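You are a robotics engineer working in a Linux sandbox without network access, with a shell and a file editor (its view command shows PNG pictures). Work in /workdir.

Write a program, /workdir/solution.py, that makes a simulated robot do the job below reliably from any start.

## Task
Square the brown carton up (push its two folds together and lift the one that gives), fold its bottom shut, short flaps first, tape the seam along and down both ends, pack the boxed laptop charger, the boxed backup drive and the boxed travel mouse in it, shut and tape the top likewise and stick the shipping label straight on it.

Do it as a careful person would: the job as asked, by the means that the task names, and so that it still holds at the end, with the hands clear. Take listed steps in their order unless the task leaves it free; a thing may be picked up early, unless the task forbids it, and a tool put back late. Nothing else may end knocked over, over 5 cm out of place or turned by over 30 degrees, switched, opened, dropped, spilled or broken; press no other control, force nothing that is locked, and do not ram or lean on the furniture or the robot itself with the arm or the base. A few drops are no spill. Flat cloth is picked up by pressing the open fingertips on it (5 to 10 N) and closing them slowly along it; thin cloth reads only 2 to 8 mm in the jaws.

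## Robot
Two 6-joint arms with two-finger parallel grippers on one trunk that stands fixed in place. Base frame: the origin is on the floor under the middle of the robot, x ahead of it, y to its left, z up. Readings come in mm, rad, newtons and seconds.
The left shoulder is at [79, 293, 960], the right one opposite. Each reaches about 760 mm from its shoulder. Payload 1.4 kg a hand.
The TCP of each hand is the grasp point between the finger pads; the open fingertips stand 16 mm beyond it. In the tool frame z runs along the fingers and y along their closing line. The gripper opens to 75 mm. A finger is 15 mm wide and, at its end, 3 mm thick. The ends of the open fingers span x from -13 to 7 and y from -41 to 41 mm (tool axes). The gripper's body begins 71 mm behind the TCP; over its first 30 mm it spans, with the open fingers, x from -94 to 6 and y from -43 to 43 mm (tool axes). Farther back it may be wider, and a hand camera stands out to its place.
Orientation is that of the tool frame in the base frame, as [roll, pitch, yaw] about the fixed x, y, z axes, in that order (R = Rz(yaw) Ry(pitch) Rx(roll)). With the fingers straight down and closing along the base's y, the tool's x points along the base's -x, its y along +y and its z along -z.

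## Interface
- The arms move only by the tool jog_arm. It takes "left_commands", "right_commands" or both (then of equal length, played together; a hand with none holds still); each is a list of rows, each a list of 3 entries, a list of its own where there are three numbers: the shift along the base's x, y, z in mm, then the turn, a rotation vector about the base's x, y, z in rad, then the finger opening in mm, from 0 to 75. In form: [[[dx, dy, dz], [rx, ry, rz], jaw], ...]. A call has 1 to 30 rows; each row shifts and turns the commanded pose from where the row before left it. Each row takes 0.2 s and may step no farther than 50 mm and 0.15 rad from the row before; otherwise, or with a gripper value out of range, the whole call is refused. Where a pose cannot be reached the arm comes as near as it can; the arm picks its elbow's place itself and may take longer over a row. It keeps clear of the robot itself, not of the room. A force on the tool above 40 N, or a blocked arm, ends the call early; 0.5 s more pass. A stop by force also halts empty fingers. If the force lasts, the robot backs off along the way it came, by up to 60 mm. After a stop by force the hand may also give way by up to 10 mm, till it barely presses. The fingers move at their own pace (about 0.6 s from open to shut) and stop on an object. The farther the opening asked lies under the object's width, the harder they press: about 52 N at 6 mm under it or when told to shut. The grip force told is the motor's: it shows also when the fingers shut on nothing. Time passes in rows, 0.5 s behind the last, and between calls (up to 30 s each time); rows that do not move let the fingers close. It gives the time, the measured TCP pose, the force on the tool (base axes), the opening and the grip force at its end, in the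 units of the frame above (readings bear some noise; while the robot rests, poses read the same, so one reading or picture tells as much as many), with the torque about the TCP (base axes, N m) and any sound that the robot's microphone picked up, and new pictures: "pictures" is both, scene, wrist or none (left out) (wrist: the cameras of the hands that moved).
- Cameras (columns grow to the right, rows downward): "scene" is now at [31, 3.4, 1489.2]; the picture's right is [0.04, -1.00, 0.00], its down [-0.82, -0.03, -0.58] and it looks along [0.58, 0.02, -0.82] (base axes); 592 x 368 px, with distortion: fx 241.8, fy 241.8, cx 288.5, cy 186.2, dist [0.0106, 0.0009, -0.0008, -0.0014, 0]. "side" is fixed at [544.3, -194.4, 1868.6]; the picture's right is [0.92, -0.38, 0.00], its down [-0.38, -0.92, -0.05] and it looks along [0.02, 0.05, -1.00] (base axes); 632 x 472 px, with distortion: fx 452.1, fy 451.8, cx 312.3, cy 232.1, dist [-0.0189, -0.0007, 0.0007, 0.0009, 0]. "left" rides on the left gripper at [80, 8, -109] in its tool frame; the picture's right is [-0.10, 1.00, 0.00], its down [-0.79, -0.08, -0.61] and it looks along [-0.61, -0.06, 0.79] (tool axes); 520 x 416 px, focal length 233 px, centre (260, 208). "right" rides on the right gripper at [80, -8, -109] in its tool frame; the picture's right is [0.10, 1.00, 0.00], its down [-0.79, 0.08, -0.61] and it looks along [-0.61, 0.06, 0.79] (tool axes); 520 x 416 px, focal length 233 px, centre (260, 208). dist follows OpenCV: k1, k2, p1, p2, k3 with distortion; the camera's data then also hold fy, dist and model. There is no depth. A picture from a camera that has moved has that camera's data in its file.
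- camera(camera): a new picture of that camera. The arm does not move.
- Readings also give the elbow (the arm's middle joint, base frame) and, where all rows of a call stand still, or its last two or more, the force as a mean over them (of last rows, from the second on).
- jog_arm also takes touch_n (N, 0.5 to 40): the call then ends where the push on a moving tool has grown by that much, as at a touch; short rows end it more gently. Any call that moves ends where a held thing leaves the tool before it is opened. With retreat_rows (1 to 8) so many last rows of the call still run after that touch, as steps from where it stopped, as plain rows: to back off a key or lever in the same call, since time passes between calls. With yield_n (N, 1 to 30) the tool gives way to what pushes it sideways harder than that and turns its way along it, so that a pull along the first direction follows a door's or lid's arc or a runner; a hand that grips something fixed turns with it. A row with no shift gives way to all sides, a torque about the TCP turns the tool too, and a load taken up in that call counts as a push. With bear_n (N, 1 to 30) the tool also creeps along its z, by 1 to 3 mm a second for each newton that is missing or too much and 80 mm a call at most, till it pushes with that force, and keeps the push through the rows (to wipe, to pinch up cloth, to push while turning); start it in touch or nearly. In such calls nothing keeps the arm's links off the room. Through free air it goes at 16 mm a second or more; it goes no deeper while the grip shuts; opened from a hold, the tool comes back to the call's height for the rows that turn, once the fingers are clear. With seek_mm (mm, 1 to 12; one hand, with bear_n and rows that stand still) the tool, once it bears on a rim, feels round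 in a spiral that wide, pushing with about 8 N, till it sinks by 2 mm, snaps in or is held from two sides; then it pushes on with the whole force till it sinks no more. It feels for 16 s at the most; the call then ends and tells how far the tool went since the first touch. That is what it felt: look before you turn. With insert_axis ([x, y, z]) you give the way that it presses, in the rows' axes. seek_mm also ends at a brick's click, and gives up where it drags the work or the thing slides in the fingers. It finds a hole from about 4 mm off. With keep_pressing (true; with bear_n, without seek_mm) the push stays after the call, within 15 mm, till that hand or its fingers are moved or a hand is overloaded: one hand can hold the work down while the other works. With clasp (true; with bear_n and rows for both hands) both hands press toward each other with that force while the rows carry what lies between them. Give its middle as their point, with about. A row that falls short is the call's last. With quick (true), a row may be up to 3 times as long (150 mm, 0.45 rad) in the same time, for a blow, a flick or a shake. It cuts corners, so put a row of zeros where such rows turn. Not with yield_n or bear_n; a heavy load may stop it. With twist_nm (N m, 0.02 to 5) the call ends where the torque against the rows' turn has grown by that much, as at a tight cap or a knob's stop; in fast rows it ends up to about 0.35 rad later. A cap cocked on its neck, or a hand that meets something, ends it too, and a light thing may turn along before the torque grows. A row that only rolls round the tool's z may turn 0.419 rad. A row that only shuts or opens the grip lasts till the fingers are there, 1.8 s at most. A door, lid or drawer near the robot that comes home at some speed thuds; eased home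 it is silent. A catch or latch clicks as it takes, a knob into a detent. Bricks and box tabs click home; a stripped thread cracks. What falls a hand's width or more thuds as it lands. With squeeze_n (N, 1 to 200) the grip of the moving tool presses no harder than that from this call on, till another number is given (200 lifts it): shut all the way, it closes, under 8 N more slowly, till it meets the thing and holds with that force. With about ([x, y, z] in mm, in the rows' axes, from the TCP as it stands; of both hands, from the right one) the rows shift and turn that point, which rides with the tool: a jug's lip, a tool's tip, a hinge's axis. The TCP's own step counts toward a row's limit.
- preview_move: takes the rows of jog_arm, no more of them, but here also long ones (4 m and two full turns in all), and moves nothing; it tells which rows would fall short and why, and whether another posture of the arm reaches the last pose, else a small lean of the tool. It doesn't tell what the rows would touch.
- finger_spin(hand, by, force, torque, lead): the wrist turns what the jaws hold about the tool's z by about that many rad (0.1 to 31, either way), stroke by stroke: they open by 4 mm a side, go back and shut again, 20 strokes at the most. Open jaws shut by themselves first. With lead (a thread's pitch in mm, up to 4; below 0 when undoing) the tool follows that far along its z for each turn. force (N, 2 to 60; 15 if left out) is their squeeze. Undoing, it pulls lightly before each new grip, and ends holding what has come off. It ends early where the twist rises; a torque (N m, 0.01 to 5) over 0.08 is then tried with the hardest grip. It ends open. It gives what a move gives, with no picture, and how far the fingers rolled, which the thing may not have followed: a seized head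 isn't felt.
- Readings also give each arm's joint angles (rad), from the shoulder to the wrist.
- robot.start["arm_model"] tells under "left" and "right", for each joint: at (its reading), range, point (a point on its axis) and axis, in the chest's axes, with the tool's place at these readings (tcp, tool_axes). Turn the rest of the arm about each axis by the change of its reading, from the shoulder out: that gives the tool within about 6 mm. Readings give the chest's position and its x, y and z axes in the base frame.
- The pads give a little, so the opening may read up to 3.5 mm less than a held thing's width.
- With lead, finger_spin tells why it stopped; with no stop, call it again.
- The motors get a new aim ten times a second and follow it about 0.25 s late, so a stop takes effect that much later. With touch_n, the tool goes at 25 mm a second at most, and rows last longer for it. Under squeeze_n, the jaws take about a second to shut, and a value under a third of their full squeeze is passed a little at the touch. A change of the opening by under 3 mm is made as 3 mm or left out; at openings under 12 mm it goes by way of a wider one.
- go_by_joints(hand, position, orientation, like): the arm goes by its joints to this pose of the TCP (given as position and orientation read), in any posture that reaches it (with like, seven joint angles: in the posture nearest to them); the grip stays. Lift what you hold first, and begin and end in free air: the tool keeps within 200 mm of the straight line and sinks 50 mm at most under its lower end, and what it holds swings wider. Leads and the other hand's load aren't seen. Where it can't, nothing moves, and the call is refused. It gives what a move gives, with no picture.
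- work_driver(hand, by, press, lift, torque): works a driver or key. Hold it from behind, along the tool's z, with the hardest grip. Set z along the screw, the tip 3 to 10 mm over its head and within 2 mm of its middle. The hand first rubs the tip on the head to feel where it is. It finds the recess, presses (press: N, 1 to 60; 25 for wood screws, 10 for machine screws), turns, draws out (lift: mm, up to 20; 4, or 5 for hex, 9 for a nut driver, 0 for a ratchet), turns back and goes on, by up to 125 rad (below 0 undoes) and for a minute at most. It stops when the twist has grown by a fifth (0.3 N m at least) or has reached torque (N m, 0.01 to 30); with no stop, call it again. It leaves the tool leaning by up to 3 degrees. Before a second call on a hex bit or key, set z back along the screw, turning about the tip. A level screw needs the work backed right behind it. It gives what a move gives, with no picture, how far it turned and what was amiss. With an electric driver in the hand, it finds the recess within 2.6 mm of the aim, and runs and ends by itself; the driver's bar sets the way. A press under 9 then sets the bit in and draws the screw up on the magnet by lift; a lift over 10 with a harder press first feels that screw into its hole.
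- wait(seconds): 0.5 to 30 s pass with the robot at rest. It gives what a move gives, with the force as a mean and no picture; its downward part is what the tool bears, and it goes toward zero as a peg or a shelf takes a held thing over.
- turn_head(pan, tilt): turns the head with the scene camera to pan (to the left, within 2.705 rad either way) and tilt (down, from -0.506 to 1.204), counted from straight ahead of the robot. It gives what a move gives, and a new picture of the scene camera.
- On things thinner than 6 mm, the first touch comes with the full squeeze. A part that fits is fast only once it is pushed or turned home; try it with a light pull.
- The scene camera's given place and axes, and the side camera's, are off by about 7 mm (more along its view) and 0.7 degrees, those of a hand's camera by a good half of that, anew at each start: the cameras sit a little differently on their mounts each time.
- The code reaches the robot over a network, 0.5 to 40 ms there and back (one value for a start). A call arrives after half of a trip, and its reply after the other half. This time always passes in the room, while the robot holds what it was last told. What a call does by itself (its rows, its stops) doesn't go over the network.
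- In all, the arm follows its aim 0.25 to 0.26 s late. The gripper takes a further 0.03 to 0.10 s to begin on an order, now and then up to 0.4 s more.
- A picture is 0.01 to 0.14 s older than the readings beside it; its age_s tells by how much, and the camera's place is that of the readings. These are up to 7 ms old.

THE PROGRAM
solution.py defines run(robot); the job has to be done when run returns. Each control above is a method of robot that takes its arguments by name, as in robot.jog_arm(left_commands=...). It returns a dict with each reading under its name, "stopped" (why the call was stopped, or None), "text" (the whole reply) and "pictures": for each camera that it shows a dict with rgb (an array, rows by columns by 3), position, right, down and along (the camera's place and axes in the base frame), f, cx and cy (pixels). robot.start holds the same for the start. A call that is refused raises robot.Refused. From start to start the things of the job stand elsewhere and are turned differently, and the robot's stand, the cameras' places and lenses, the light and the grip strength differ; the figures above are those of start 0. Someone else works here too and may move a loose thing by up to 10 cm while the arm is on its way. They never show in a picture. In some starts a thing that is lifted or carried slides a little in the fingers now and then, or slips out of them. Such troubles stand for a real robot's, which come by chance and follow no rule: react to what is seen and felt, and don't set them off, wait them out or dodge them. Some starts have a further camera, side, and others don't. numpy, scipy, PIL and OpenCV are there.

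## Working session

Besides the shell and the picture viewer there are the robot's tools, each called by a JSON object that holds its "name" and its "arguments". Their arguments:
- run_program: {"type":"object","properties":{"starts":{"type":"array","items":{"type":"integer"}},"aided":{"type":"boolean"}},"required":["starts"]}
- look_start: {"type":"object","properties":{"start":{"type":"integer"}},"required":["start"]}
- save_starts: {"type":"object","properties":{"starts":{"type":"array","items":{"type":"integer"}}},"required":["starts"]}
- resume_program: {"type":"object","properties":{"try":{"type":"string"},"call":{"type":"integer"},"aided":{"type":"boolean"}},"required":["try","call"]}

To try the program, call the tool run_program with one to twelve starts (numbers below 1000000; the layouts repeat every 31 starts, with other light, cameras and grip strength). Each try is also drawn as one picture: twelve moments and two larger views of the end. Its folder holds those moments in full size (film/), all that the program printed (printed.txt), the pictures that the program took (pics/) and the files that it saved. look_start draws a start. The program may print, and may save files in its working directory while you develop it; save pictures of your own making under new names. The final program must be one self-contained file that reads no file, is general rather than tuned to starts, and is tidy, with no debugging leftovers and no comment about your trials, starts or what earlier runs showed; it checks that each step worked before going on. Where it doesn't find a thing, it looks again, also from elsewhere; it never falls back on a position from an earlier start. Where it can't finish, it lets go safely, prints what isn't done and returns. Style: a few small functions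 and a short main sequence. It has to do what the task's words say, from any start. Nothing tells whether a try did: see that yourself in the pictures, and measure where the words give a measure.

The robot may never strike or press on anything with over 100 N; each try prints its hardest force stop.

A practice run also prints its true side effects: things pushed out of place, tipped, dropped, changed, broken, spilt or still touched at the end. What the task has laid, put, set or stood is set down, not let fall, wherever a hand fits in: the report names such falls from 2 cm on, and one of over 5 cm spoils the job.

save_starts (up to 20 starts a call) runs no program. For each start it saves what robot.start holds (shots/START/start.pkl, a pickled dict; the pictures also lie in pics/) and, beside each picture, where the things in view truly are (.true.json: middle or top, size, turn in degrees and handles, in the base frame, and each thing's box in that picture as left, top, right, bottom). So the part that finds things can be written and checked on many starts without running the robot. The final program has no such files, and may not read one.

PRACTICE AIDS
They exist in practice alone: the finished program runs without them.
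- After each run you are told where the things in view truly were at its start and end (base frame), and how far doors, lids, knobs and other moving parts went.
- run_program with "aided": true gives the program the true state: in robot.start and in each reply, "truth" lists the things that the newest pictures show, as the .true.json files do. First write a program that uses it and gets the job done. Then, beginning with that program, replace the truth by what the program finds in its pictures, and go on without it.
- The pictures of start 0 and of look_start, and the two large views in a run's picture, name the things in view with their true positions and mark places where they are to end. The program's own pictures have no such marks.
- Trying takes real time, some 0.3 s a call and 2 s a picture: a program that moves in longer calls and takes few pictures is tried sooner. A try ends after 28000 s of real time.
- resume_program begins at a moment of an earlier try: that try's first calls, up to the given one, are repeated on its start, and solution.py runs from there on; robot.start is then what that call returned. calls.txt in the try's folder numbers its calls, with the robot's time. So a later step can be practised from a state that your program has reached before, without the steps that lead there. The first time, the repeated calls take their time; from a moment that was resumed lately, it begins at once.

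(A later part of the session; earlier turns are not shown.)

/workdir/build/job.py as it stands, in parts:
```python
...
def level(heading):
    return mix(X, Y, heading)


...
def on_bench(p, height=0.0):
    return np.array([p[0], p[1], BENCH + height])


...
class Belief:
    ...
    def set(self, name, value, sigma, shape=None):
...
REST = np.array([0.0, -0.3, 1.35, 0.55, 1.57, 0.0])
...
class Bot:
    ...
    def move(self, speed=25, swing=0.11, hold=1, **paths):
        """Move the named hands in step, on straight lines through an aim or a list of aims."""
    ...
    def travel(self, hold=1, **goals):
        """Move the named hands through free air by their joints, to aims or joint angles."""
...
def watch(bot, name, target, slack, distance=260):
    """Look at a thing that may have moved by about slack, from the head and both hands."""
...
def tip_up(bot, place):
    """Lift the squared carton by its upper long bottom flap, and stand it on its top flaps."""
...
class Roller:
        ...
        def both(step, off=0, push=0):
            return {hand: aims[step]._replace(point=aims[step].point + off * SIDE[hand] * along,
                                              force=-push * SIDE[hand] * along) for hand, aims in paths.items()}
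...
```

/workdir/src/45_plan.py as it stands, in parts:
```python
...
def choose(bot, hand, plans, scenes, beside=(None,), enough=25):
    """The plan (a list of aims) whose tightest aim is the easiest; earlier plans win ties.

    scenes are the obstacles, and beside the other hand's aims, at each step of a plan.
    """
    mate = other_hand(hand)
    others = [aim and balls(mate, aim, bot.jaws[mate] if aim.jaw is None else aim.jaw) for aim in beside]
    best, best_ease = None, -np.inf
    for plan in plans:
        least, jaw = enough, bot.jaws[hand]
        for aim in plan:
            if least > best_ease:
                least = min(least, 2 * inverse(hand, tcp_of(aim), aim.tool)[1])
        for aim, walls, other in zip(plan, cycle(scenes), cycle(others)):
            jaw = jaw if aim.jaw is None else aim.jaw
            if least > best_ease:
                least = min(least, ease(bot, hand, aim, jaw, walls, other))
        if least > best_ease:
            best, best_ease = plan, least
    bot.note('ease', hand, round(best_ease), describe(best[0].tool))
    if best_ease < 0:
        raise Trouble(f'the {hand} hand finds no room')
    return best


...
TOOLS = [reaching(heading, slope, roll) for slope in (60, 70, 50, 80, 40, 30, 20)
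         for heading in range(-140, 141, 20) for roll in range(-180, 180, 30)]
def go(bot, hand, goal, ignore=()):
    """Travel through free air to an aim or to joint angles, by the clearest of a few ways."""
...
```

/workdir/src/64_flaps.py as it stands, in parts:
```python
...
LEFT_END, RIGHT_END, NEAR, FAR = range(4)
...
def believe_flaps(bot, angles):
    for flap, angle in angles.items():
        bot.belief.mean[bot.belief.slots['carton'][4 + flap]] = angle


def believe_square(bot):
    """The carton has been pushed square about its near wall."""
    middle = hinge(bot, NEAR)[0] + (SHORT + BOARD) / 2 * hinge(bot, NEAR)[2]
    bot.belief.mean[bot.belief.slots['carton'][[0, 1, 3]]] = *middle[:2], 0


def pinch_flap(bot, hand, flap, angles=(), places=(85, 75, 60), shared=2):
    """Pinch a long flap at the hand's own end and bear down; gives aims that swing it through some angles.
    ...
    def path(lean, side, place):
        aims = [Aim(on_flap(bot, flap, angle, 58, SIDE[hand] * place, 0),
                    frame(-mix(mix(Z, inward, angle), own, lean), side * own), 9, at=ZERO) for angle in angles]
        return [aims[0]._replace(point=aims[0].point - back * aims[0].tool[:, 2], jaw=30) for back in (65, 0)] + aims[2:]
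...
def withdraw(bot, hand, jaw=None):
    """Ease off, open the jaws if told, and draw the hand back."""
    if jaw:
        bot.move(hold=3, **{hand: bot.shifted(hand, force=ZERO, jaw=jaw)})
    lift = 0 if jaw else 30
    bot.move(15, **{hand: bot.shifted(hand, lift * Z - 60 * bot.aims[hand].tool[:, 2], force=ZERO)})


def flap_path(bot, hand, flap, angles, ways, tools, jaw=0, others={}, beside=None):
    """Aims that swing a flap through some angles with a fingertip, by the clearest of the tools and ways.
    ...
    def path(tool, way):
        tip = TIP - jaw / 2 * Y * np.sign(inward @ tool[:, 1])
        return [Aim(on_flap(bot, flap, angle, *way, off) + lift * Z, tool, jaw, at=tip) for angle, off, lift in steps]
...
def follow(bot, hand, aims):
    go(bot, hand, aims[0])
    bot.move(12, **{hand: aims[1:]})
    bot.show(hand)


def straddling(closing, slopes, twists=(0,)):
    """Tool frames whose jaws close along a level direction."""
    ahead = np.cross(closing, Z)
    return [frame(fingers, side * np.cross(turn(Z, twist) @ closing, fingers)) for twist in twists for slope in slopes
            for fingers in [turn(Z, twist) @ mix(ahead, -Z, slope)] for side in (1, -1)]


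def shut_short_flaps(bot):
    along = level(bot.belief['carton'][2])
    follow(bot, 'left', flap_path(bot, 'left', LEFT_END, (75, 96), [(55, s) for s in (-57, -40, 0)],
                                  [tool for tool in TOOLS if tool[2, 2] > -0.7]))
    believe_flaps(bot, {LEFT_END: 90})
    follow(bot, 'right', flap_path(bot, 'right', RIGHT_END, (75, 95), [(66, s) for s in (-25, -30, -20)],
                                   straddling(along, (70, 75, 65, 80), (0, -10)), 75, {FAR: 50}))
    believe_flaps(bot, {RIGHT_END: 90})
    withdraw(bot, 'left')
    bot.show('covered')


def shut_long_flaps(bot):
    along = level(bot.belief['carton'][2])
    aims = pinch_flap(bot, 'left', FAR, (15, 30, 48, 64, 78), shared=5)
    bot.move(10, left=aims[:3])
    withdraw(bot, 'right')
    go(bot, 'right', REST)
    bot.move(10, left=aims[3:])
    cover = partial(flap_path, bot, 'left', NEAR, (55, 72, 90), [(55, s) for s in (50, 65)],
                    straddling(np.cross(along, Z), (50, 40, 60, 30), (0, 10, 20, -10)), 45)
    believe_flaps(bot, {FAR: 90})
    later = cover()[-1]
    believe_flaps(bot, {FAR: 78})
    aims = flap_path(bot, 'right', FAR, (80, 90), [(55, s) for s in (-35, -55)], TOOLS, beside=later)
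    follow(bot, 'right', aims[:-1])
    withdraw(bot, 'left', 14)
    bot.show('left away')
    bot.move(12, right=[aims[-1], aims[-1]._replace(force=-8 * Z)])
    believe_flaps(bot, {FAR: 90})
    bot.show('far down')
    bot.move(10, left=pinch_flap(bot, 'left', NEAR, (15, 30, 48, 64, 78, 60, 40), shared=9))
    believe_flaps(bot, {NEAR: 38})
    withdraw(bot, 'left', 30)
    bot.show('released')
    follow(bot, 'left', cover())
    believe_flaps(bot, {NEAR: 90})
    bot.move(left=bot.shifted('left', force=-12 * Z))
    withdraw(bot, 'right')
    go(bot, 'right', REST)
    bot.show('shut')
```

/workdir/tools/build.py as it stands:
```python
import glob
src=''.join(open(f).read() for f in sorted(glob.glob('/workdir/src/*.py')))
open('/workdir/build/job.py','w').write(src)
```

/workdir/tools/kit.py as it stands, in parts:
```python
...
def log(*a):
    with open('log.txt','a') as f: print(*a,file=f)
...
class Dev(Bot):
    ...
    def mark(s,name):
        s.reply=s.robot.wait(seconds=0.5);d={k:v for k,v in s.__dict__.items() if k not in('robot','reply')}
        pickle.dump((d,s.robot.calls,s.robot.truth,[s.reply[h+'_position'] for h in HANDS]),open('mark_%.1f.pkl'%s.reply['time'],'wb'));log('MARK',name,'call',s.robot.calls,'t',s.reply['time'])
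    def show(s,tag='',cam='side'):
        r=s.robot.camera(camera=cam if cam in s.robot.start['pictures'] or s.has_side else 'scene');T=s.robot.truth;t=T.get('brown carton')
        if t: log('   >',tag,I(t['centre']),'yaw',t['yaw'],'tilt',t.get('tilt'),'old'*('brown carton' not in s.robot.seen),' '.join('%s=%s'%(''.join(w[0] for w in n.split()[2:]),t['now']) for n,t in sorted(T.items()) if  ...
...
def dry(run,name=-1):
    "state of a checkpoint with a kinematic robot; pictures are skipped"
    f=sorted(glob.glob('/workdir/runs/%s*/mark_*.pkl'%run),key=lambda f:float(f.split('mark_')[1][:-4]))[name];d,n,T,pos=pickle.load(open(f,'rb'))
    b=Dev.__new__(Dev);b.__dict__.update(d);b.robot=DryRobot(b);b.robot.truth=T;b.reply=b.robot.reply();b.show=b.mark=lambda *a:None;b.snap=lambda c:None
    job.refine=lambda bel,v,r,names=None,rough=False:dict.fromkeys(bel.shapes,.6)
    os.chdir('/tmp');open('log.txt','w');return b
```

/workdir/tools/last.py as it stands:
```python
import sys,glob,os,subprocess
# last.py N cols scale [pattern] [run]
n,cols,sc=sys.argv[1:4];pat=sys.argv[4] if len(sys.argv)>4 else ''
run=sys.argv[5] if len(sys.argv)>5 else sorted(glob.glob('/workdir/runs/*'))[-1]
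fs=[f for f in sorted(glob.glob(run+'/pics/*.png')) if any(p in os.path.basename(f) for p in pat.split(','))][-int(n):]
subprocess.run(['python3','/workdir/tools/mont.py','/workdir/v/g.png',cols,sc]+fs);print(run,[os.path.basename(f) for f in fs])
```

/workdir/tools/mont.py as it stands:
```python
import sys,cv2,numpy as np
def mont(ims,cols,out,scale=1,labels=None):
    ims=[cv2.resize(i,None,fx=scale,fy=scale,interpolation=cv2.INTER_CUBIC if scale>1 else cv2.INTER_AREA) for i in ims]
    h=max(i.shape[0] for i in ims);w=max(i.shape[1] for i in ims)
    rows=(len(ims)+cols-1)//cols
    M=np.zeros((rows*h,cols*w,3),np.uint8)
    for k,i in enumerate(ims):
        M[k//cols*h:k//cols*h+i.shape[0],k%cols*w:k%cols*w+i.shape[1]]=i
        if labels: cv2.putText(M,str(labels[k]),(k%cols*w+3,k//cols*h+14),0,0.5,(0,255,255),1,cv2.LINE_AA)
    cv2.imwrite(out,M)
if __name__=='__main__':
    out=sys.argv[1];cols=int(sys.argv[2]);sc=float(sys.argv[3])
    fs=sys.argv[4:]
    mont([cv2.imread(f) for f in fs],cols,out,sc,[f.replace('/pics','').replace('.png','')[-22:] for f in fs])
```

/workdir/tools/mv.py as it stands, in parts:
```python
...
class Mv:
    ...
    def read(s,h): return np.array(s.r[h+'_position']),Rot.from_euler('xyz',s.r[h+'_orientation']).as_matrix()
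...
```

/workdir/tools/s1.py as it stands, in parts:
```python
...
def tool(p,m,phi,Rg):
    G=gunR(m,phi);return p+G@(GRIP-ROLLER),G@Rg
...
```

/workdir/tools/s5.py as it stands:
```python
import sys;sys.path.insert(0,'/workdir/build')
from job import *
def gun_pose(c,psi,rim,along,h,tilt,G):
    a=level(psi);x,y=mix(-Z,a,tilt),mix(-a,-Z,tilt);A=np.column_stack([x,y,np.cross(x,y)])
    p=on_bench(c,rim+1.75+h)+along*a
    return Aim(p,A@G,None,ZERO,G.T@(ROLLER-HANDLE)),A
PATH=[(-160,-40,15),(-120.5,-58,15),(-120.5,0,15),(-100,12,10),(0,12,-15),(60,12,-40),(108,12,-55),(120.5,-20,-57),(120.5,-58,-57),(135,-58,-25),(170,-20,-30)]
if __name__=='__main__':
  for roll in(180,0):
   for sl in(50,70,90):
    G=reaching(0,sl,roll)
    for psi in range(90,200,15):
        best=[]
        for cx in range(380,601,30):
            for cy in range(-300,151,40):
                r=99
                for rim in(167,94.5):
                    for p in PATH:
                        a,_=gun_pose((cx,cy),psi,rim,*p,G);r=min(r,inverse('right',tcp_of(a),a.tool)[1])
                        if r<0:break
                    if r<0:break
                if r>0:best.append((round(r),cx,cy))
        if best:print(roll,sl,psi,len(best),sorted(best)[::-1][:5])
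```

{"name": "resume_program", "arguments": {"try": "058_start1", "call": 300, "aided": true}}

```text
start 1: the program ran to its end; ended at 603 s after 31 calls; force stops 0; side effects: none; picture: runs/059_start1/film.png
truly, at the start (base frame, mm): brown carton middle [450.0, -115.0, 742.0], turned -90.0 degrees; boxed laptop charger middle [350.0, 186.0, 757.0], turned 62.0 degrees; brown carton inside top [410.0, -115.0, 818.0], turned -90.0 degrees; boxed backup drive middle [489.0, 132.0, 752.0], turned -122.0 degrees; boxed travel mouse middle [402.0, 323.0, 758.0], turned 32.0 degrees; shipping label middle [614.0, 120.0, 815.0], turned -90.0 degrees; brown carton left bottom flap middle [370.0, -85.0, 748.0], turned to 0.0 degrees (shut 90.0, open 0.0); brown carton front bottom flap middle [366.0, -115.0, 742.0], turned to 0.0 degrees (shut 90.0, open 0.0); brown carton left wall middle [450.0, -85.0, 748.0], turned to 2.0 degrees (shut 90.0, open 0.0); brown carton back bottom flap middle [366.0, -265.0, 751.0], turned to 0.0 degrees (shut 90.0, open 0.0); brown carton back wall middle [450.0, -265.0, 751.0], turned to 178.0 degrees (shut 90.0, open 0.0); brown carton left top flap middle [530.0, -85.0, 748.0], turned to 0.0 degrees (shut 90.0, open 0.0); brown carton front top flap middle [534.0, -115.0, 742.0], turned to 0.0 degrees (shut 90.0, open 0.0); brown carton back top flap middle [534.0, -265.0, 751.0], turned to 0.0 degrees (shut 90.0, open 0.0); label feeder middle [640.0, 120.0, 777.0], turned -90.0 degrees
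truly, at the end (base frame, mm): brown carton middle [335.0, -115.0, 861.0], turned -71.0 degrees; boxed laptop charger middle [350.0, 186.0, 757.0], turned 62.0 degrees; brown carton inside top [407.0, -90.0, 901.0], turned -71.0 degrees; boxed backup drive middle [489.0, 132.0, 752.0], turned -122.0 degrees; boxed travel mouse middle [402.0, 323.0, 758.0], turned 32.0 degrees; shipping label middle [376.0, -108.0, 909.0], turned -161.0 degrees; brown carton front bottom flap middle [371.0, -102.0, 907.0], turned to 90.3 degrees (shut 90.0, open 0.0); brown carton left bottom flap middle [385.0, -28.0, 903.0], turned to 90.0 degrees (shut 90.0, open 0.0); brown carton right bottom flap middle [431.0, -158.0, 903.0], turned to 90.0 degrees (shut 90.0, open 0.0); brown carton back bottom flap middle [446.0, -83.0, 907.0], turned to 90.2 degrees (shut 90.0, open 0.0); brown carton left wall middle [375.0, 9.0, 861.0], turned to 87.7 degrees (shut 90.0, open 0.0); brown carton right wall middle [442.0, -194.0, 861.0], turned to 87.7 degrees (shut 90.0, open 0.0); brown carton back wall middle [482.0, -71.0, 861.0], turned to 92.3 degrees (shut 90.0, open 0.0); brown carton front top flap middle [334.0, -115.0, 778.0], turned to -0.2 degrees (shut 90.0, open 0.0); brown carton left top flap middle [375.0, 8.0, 782.0], turned to 0.2 degrees (shut 90.0, open 0.0); brown carton back top flap middle [482.0, -71.0, 778.0], turned to 0.7 degrees (shut 90.0, open 0.0)
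truly, parts that move: brown carton left bottom flap turns from 90 (shut) to 0 (open) degrees: 0 at the start, 0 to 90 on the way, 90 at the end; brown carton front bottom flap turns from 90 (shut) to 0 (open) degrees: 0 at the start, 0 to 90.3 on the way, 90.3 at the end; brown carton left wall turns from 90 (shut) to 0 (open) degrees: 2 at the start, 2 to 87.8 on the way, 87.7 at the end; brown carton back bottom flap turns from 90 (shut) to 0 (open) degrees: 0 at the start, 0 to 90.3 on the way, 90.2 at the end; brown carton back wall turns from 90 (shut) to 0 (open) degrees: 178 at the start, 92.2 to 178 on the way, 92.3 at the end; brown carton left top flap turns from 90 (shut) to 0 (open) degrees: 0 at the start, 0 to 0.2 on the way, 0.2 at the end; brown carton front top flap turns from 90 (shut) to 0 (open) degrees: 0 at the start, -2.1 to 0.5 on the way, -0.2 at the end; brown carton back top flap turns from 90 (shut) to 0 (open) degrees: 0 at the start, 0 to 1.8 on the way, 0.7 at the end
```

```bash
cd /workdir && tools/lg 50 190; python3 tools/last.py 8 4 0.62 left
```

```text
run:11 578 l [474 118 940] e [-1 -2 -2] [0 0 -1] F [0 0 0] g0 
run:12 582 l [421 -223 956] e [4 -1 -3] [0 0 1] F [0 0 0] g0 
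 > over [352 -178 861] yaw -71 tilt 90 bbf=90.3 fbf=90.3 lbf=90 lw=87.8 rbf=90 
over label [-6 -49 970] {'size': [76, 114, 0], 'yaw': -159, 'tilt': 40, 'foot_top_z': [936, 1004]}
run:13 584 l [416 -224 916] e [-1 -2 -1] [0 1 0] F [1 1 0] g0 
 > touch [352 -178 861] yaw -71 tilt 90 bbf=90.3 fbf=90.3 lbf=90 lw=87.8 rbf=90 
touch label [-9 -45 936] {'size': [76, 114, 0], 'yaw': -159, 'tilt': 31, 'foot_top_z': [909, 964]}
run:14 585 l [416 -225 904] e [-1 -3 -5] [1 0 0] F [0 0 2] g0 
 > low [354 -180 861] yaw -71 tilt 90 bbf=90.3 fbf=90.3 lbf=90 lw=87.8 rbf=90 
low label [-7 -41 921] {'size': [76, 114, 0], 'yaw': -160, 'tilt': 20, 'foot_top_z': [909, 933]}
MARK low call 311 t 585.8
 # ease right 25 (0, 60, 0)
go:779 589 r [409 -210 957] e [-4 1 -1] [0 -1 1] F [1 0 2] g0 
run:17 591 r [405 -210 912] e [-8 1 0] [0 0 1] F [-3 0 9] g0 
run:17 592 r [406 -210 911] e [-7 1 -1] [0 0 1] F [-3 -1 18] g0 
 > pressed [358 -178 861] yaw -71 tilt 90 bbf=90.3 btf=1.7 fbf=90.3 ftf=-2.1 lbf=90 lw=87.8 rbf=90 
pressed label [-6 -40 920] {'size': [76, 114, 0], 'yaw': -160, 'tilt': 21, 'foot_top_z': [909, 932]}
run:18 594 r [400 -191 912] e [2 -23 0] [-6 -2 -1] F [2 -8 10] g0 
 > wiped [357 -177 861] yaw -71 tilt 90 bbf=90.3 btf=1.7 fbf=90.3 ftf=-2 lbf=90 lw=87.8 rbf=90 
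wiped label [-6 -42 923] {'size': [76, 114, 0], 'yaw': -160, 'tilt': 30, 'foot_top_z': [909, 937]}
MARK wiped call 320 t 594.8
run:19 596 l [419 -226 910] e [2 -3 1] [0 0 0] F [-1 2 0] g12 
run:19 598 l [404 -188 910] e [1 -4 -6] [0 1 0] F [-1 -1 0] g12 
 > let go [355 -170 861] yaw -71 tilt 90 bbf=90.3 fbf=90.3 lbf=90 lw=87.7 rbf=90 
let go label [-7 -41 912] {'size': [76, 114, 0], 'yaw': -160, 'tilt': 0, 'foot_top_z': [909, 915]}
run:20 600 l [389 -141 970] e [2 -3 3] [-1 0 1] F [0 0 0] g12 
run:21 602 r [381 -131 912] e [1 -9 0] [-3 -2 0] F [0 -4 11] g0 
run:21 603 r [376 -120 968] e [-4 2 -3] [0 0 1] F [1 0 -1] g0 
 > end [335 -115 861] yaw -71 tilt 90 bbf=90.2 fbf=90.3 lbf=90 lw=87.7 rbf=90 
end label [-7 -41 909] {'size': [76, 114, 0], 'yaw': -161, 'tilt': 0, 'foot_top_z': [909, 909]}
/workdir/runs/059_start1 ['355_left.png', '358_left.png', '365_left.png', '368_left.png', '371_left.png', '373_left.png', '376_left.png', '380_left.png']
```

View /workdir/v/g.png

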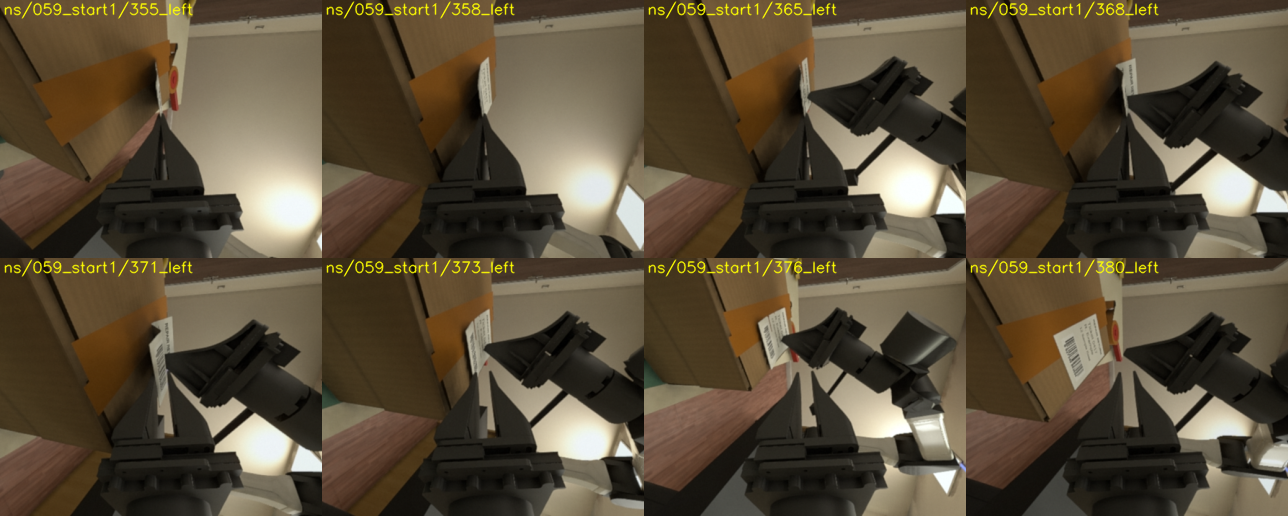

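```bash
cd /workdir && ls runs/040_start1; cat runs/040_start1/solution.py 2>/dev/null; sed -E 's/ +/ /g; s/\[ /[/g' runs/040_start1/log.txt | cut -c1-170 | head -50
```

```text
calls.txt
film
film.png
log.txt
mark_345.6.pkl
pics
printed.txt
q.txt
solution.py
import sys; sys.path.insert(0,'/workdir/tools')
from kit import *
@guard
def run(b):
    fold_short_flap(b,'right',140);b.show('released')
    fold_short_flap(b,'left',140);b.show('released')
    log(watch(b,'carton',on_bench(b.belief['carton'],140),[10,10,6,4,10,10,5,5])[1],b.belief['carton']);b.show();b.mark('shorts')
 # ease left 20 (-61, 49, 11)
go:777 253 l [322 -143 1024] e [-4 2 3] [0 0 -1] F [1 1 0] g40 
hold_near:1045 255 l [328 -140 966] e [-4 2 -1] [0 0 0] F [0 -1 2] g40 
hold_near:1046 256 l [327 -141 965] e [-5 1 -2] [0 0 0] F [1 -1 2] g2 
 # gap 2.5
hold_near:1047 257 l [329 -140 966] e [-4 2 -1] [0 0 0] F [1 -1 6] g2 
 # ease right 6 (80, 80, 0)
go:777 261 r [410 -306 965] e [-3 1 0] [0 -1 0] F [-2 0 -1] g0 
start_sho:1075 264 r [392 -223 915] e [3 -8 3] [-2 -2 1] F [2 -4 3] g0 
 > started [350 -178 861] yaw -70.0 tilt 87 fbf=-3.9 ftf=2.3 lw=93.0 rbf=77.6 
start_sho:1077 266 r [420 -270 985] e [-1 0 1] [0 -1 0] F [-2 0 -1] g0 
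 > let go [351 -178 861] yaw -70.0 tilt 87 fbf=-3.9 ftf=1.9 lw=86.6 rbf=38.1 
 # ease right 12 (80, 80, 0)
go:777 269 r [437 -254 972] e [-4 -1 -1] [0 0 1] F [0 0 0] g0 
crease_sh:1089 273 r [421 -216 869] e [-8 7 4] [1 1 0] F [0 3 4] g0 
 > pressed [350 -178 861] yaw -70.0 tilt 88 fbf=-4.4 ftf=2.8 lw=86.7 rbf=129.1 
crease_sh:1091 276 r [437 -251 971] e [-3 2 -2] [0 0 0] F [-3 0 -1] g0 
 > let go [351 -178 861] yaw -70.0 tilt 87 fbf=-4.0 ftf=1.8 lw=87.4 rbf=69.1 
go:777 281 r [436 -297 1331] e [-4 3 -7] [-1 1 1] F [0 1 1] g0 
let_go:1053 282 l [329 -142 966] e [-3 0 0] [0 0 0] F [-1 3 1] g2 
let_go:1054 283 l [327 -141 962] e [-5 1 -4] [1 0 0] F [0 0 0] g40 
let_go:1055 285 l [326 -146 1023] e [0 -2 2] [-1 -1 -1] F [-1 1 -2] g40 
go:777 289 l [439 300 1337] e [-1 1 -1] [1 1 0] F [1 0 -1] g40 
 > released [349 -178 861] yaw -69.0 tilt 90 rbf=69.0 
 # ease right 21 (21, 83, -90)
go:777 294 r [357 -230 1021] e [-1 -1 0] [0 -1 -1] F [0 -2 0] g40 
hold_near:1045 296 r [360 -228 967] e [-4 -1 0] [0 0 0] F [0 0 1] g40 
hold_near:1046 298 r [359 -228 965] e [-4 -2 -1] [0 0 0] F [1 1 2] g2 
 # gap 2.5
hold_near:1047 299 r [359 -227 965] e [-5 -1 -1] [0 0 0] F [-1 -1 4] g2 
 # ease left 24 (-80, 40, -90)
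go:777 303 l [328 -48 966] e [1 1 1] [1 -1 0] F [0 -1 1] g0 
start_sho:1075 307 l [353 -133 918] e [-5 1 6] [-1 1 -1] F [-1 2 3] g0 
 > started [350 -178 861] yaw -70.0 tilt 89 fbf=-5.3 lbf=79.3 lw=87.3 rbf=69.0 
start_sho:1077 309 l [351 -72 985] e [3 -1 0] [0 -1 1] F [1 -1 0] g0 
 > let go [351 -177 861] yaw -70.0 tilt 89 fbf=-6.2 lbf=39.1 lw=87.3 rbf=67.7 
 # ease left 6 (-80, 60, -90)
go:777 313 l [350 -82 976] e [-1 -2 3] [-1 0 0] F [-2 1 -1] g0 
crease_sh:1089 317 l [362 -117 869] e [-1 -8 4] [-1 0 0] F [1 -2 2] g0 
 > pressed [350 -177 861] yaw -70.0 tilt 89 fbf=-6.0 lbf=129.8 lw=87.3 rbf=67.6 
crease_sh:1091 320 l [352 -83 971] e [0 -4 -2] [0 0 0] F [2 -2 1] g0 
 > let go [351 -177 861] yaw -70.0 tilt 89 fbf=-6.0 lbf=66.9 lw=87.3 rbf=67.6 
go:777 324 l [439 296 1335] e [-1 -4 -3] [-1 1 0] F [-1 0 0] g0 
let_go:1053 325 r [362 -228 966] e [-2 -2 -1] [0 0 0] F [-1 0 0] g2 
let_go:1054 326 r [362 -228 966] e [-2 -1 -1] [0 0 0] F [-1 0 0] g40 
let_go:1055 328 r [358 -229 1019] e [0 0 -2] [0 0 0] F [0 0 0] g40 
go:777 333 r [438 -302 1331] e [-2 -2 -6] [-1 1 0] F [-1 1 0] g40 
 > released [349 -178 861] yaw -71.0 tilt 90 rbf=67.6 
go:777 335 l [438 296 1338] e [-1 -3 1] [0 0 0] F [0 0 -1] g0 
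go:777 336 r [438 -301 1331] e [-2 -2 -6] [0 1 0] F [0 0 -1] g40 
```

```bash
cd /workdir && for r in 032 035 048 053 054 055; do echo "== $r"; tail -n +3 runs/${r}_start1/solution.py; done; cat tools/s6.py | head -40
```

```text
== 032
def run(robot):
    b=begin(robot);log(survey(b,look_around(b)));pin(b);b.mark('surveyed')
    b.home=b.belief['gun'];take_gun(b,CARRY_GRASP);b.show();log(truths(b.robot.truth)['gun'])
    b.park=np.array([425,-590,32.]);lay_gun(b,CARRY_GRASP,b.park);b.show();log(errs(b.belief,b.robot.truth));go(b,'right',REST);b.mark('parked')
    pose=np.r_[b.belief['carton'],2];u=placed(pose)[1]
    stop=anchor_low_fold(b,pose);b.move(15,left=stop._replace(point=stop.point+6*Z));b.move(5,left=stop._replace(force=-3*Z));b.move(left=stop._replace(force=-16*Z+6*u));b.mark('anchored')
    log(crack(b,pose,15));b.show()
== 035
@guard
def run(b):
    b.belief.set('carton',[*b.belief['carton'],2],[2,2,1,.3],tube_shape)
    stop_low_fold(b);assert crack(b,15);b.show();fold_over(b);b.show();b.mark('squared')
    tip_up(b,[460,-190,110]);b.show()
    v,f=watch(b,'carton',on_bench(b.belief['carton'],140),[15,15,8,8,5,5,5,10]);log(f,b.belief['carton']);b.show();b.mark('standing')
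    pickle.dump((v,b.belief),open('w.pkl','wb'))
== 048
@guard
def run(b):
    b.belief.mean[b.belief.slots['carton'][:2]]=430,-153
    take_gun(b,WORK_GRASP)
    b.move(30,right=b.shifted('right',200*Z))
    b.travel(right=roller_aim(b,-190,40,5));b.mark('gun up')
    m=level(b.belief['carton'][2]);R=partial(roller_aim,b)
    b.move(15,right=[R(-150,-60,8),R(-128,-60,8)]);b.snap('right');b.show()
    b.move(5,right=[R(-120,-60,8),R(-120,-60,8,3*m)]);b.snap('right');b.show()
    b.move(6,right=R(-120,-10,8,3*m));b.snap('right');b.show()
    b.move(5,right=[R(-120,0,8,3*m),R(-117,8.5,8,2*m-2*Z),R(-108,12,8,-5*Z),R(-40,12,5,-6*Z)]);b.snap('right');b.show();b.snap('scene')
== 053
@guard
def run(b):
    m=level(b.belief['carton'][2]);r=Roller(b);W=END_WALL
    b.move(15,right=[roller_aim(b,-W-35,-58,18),roller_aim(b,-W-8,-58,18)])
    r.to(-W-6,-58);r.to(-W,-58,-m,4);r.to(-W,-58,-m)
    for h in(-46,-34,-22,-10):r.to(-W,h,-m)
    r.to(-W,-4,-m,4);r.to(-W-1,8);r.to(-W+5,18,within=5);r.to(-101,18,within=4)
    r.to(-101,13,Z,4)
    for s in(-101,-88,-74,-60,-45,-30,-15):r.to(s,13,Z)
    b.show();b.mark('half')
    withdraw(b,'left');b.show()
    pt=on_flap(b,FAR,90,18,20,2)
    a=Aim(pt,reaching(-75,40,-70),0)
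    b.move(15,left=[a._replace(point=pt+40*Z),a,a._replace(force=-12*Z)]);b.show()
    for s in(0,15,30,45,60,75,88,98):r.to(s,13,Z)
    b.show();b.mark('end')
== 054
@guard
def run(b):
    m=level(b.belief['carton'][2]);r=Roller(b);W=END_WALL;r.shift=2*Z-m
    withdraw(b,'left');b.travel(left=np.array([-0.3,-0.3,1.35,0.55,1.57,0]))
    for s in(0,20,40,60,75,88,99):r.to(s,13,Z)
    b.show()
    r.to(99,13,Z,3);r.to(104,17);r.to(W-2,14,within=4);r.to(W+5,-4,within=4);b.show();b.mark('corner')
    for h in(-20,-40,-60):r.to(W+3,h)
    b.show();b.snap('scene')
    for t in(-50,-43,-36,-29,-22,-15):
        b.move(6,right=roller_aim(b,W+5+(t+57)*.35,-60,t));log('tilt',t)
    b.show()
    b.move(10,right=[roller_aim(b,W+60,-40,-30),roller_aim(b,W+60,60,-30)]);b.show()
    b.travel(right=roller_aim(b,-190,80,5))
    e=roller_aim(b,108,-30,0).point
    t=reaching(-70,40);go(b,'left',Aim(e-t@[-10,0,130],t,75));b.snap('left')
== 055
@guard
def run(b):
    W=END_WALL
    b.move(15,right=[roller_aim(b,W+60,0,-45),roller_aim(b,W+90,70,-30)])
    b.travel(right=roller_aim(b,-190,80,5))
    P=np.array([425,-590,32.]);b.travel(right=gun_aim(P,WORK_GRASP,120));lay_gun(b,WORK_GRASP,P)
    log(watch(b,'carton',on_bench(b.belief['carton'],130),[10,10,5,1,0,0,0,0])[1],b.belief['carton']);b.show();b.mark('taped')
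    roll_over(b,b.belief['carton'][:2]);b.show()
    log(watch(b,'carton',on_bench(b.belief['carton'],100),[10,10,5,2,4,4,4,4])[1],b.belief['carton']);b.show();b.mark('turned')
import sys;sys.path[:0]=['/workdir/build','/workdir/tools']
from s5 import *
# gun balls in gun frame
GB=np.array([[53*np.cos(a)*.6,53*np.sin(a)*.6,z,22] for a in np.arange(0,6.28,.8) for z in(-8,5)]+[[x,-26,0,17] for x in range(-185,-50,20)]+[[x,y,z,14] for x,y in((50,-40),(75,-50),(103,-58),(90,-35),(60,-15)) for z in(-17,0,13)],float)
def rightballs(c,psi,rim,p,G):
    a,A=gun_pose(c,psi,rim,*p,G);C,r,room=balls('right',a,22)
    q=inverse('right',tcp_of(a),a.tool)[0];P=forward('right',q)[0]
    return np.vstack([C,a.point+(GB[:,:3]-ROLLER)@A.T,np.linspace(P[1],P[2],6)]),np.r_[r,GB[:,3],[45]*6],room
def test(c,psi,sl,rim,side=1,verbose=False):
    G=reaching(0,sl,180);RB=[rightballs(c,psi,rim,p,G) for p in PATH[4:]]
    room=min(r[2] for r in RB+[rightballs(c,psi,rim,p,G) for p in PATH[:4]])
    if room<4:return None
    C=np.vstack([r[0] for r in RB]);R=np.concatenate([r[1] for r in RB]);best=(-99,)
    for al in(50,20,-10):
      pt=on_bench(c,rim+2)+al*level(psi)+side*58*level(psi-90)
      for s in(25,40,55,70):
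        for h in range(-150,1,15):
          for roll in range(-180,180,45):
            a=Aim(pt,reaching(h,s,roll));q,rm=inverse('left',tcp_of(a),a.tool)
            if rm<6:continue
            L,r,_=balls('left',a,0)
            top=((L[:,2]-r-pt[2]+2)/np.clip(np.r_[TIP[2]-HAND_BALLS[:,2],[100]*9]/100,.15,1))[:len(HAND_BALLS)].min()
            if top<10:continue
            g=min((cdist(L,C)-r[:,None]-R).min(),2*rm)
            if g>best[0]:best=(round(g),al,h,s,roll,round(rm))
    return round(room),best
if __name__=='__main__':
  for psi in(100,110,120,130,140):
    for c in((420,-140),(470,-140),(420,-200),(470,-220)):
        print(psi,c,[test(c,psi,sl,rim) for sl in(70,) for rim in(167,94.5)],flush=True)
```

```bash
cd /workdir && python3 - <<'EOF'
import re
p='src/64_flaps.py';s=open(p).read()
a=s.index('def shut_short_flaps');b=s.index('def shut_long_flaps')
s=s[:a]+'''def shut_short_flaps(bot):
    """Start each short flap next to the near wall, which the other hand holds; the right hand ends on both."""
    along = level(bot.belief['carton'][2])
    bot.move(8, left=pinch_flap(bot, 'left', NEAR, (-7,), shared=3))
    believe_flaps(bot, {NEAR: -7})
    believe_square(bot)
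    follow(bot, 'right', flap_path(bot, 'right', RIGHT_END, (25, 50, 75), [(62, -57), (62, -50)], TOOLS))
    withdraw(bot, 'right')
    withdraw(bot, 'left', 30)
    believe_flaps(bot, {RIGHT_END: 38, NEAR: 0})
    go(bot, 'left', REST)
    bot.move(8, right=pinch_flap(bot, 'right', NEAR, (-7,), shared=3))
    believe_flaps(bot, {NEAR: -7})
    follow(bot, 'left', flap_path(bot, 'left', LEFT_END, (25, 50, 75, 96), [(55, s) for s in (-57, -40)],
                                  [tool for tool in TOOLS if tool[2, 2] > -0.7]))
    withdraw(bot, 'right', 30)
    believe_flaps(bot, {LEFT_END: 90, NEAR: 0})
    follow(bot, 'right', flap_path(bot, 'right', RIGHT_END, (75, 95), [(66, s) for s in (-25, -30, -20)],
                                   straddling(along, (70, 75, 65, 80), (0, -10)), 75, {FAR: 50}))
    believe_flaps(bot, {RIGHT_END: 90})
    withdraw(bot, 'left')
    bot.show('covered')


'''+s[b:]
open(p,'w').write(s)
p='src/45_plan.py';s=open(p).read()
s=s.replace('''            best, best_ease = plan, least
''','''            best, best_ease = plan, least
        if best_ease >= enough:
            break
''')
open(p,'w').write(s)
EOF
python3 tools/build.py
cat > solution.py <<'EOF'
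import sys; sys.path.insert(0,'/workdir/tools')
from kit import *
@guard
def run(b):
    log(b.belief['mat'])
    tip_up(b,[450,-140,130]);b.show()
    log(watch(b,'carton',on_bench(b.belief['carton'],140),[15,15,8,8,5,5,5,10])[1],b.belief['carton']);b.show();b.mark('standing')
    shut_short_flaps(b);b.mark('shorts')
    shut_long_flaps(b);b.mark('shut')
EOF
cat > /tmp/d.py <<'EOF'
import sys; sys.path.insert(0,'/workdir/tools')
from kit import *
b=dry('035')
for rm,c in((167,(450,-140)),(94.5,(450,-140)),(167,(470,-140)),(94.5,(470,-140))):
    b.belief.set('carton',[*c,130,-10*(rm>100),0,0,0,-5],[1]*8,partial(box_shape,rm));b.travel(left=REST,right=REST)
    t=time.time()
    try: shut_short_flaps(b);shut_long_flaps(b)
    except Trouble as e: log('# FAIL',e)
    log('# ---',time.time()-t)
EOF
python3 /tmp/d.py; grep -E '#|!!' /tmp/log.txt
```

```text
   # ease left 10 (-50, 60, 0)
   # ease right 5 (20, 80, -60)
go:781 17 r [ 501 -260 1012] e [12  2  2] [ 0 -3  0] F [0 0 0] g2 !!2
   # ease right -5 (-180, 90, 50)
# FAIL the right hand finds no room
# --- 3.3216710090637207
   # ease left 10 (-50, 60, 0)
   # ease right 10 (20, 80, -60)
   # ease right 15 (-180, 90, -130)
   # ease left 22 (-40, 40, -90)
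   # ease right 13 (40, 75, 0)
   # ease left 6 (-52, 20, -5)
shut_long:1142 113 l [409 -60 834] e [ -2   2 -12] [2 2 0] F [0 0 0] g2 !!2
   # ease left 18 (-40, 40, 0)
   # ease right 25 (80, 70, 90)
withdraw:1075 120 l [411 -62 847] e [0 0 0] [0 0 0] F [0 0 0] g14 !!2
withdraw:1077 121 l [358 -30 839] e [ -1   2 -12] [3 2 0] F [0 0 0] g14 !!-6
   # ease left 9 (-50, 20, 0)
   # ease left 25 (-50, 50, 0)
# --- 7.05944299697876
   # ease left 10 (-50, 60, 0)
   # ease right 5 (60, 70, -60)
go:781 173 r [ 509 -262 1010] e [0 0 0] [0 0 0] F [0 0 0] g2 !!2
   # ease right -8 (-180, 90, 50)
# FAIL the right hand finds no room
# --- 3.150005340576172
   # ease left 10 (-50, 60, 0)
   # ease right 10 (20, 80, -60)
   # ease right 12 (-180, 90, -130)
   # ease left 22 (-40, 40, -90)
   # ease right 13 (40, 75, 0)
   # ease left 10 (-52, 20, -5)
   # ease left 18 (-40, 40, 0)
   # ease right 20 (60, 70, 90)
withdraw:1077 277 l [379 -31 845] e [ 0  1 -6] [1 1 0] F [0 0 0] g14 !!-4
   # ease left 14 (-50, 20, 0)
   # ease left 24 (-60, 50, 0)
# --- 8.418493747711182
```

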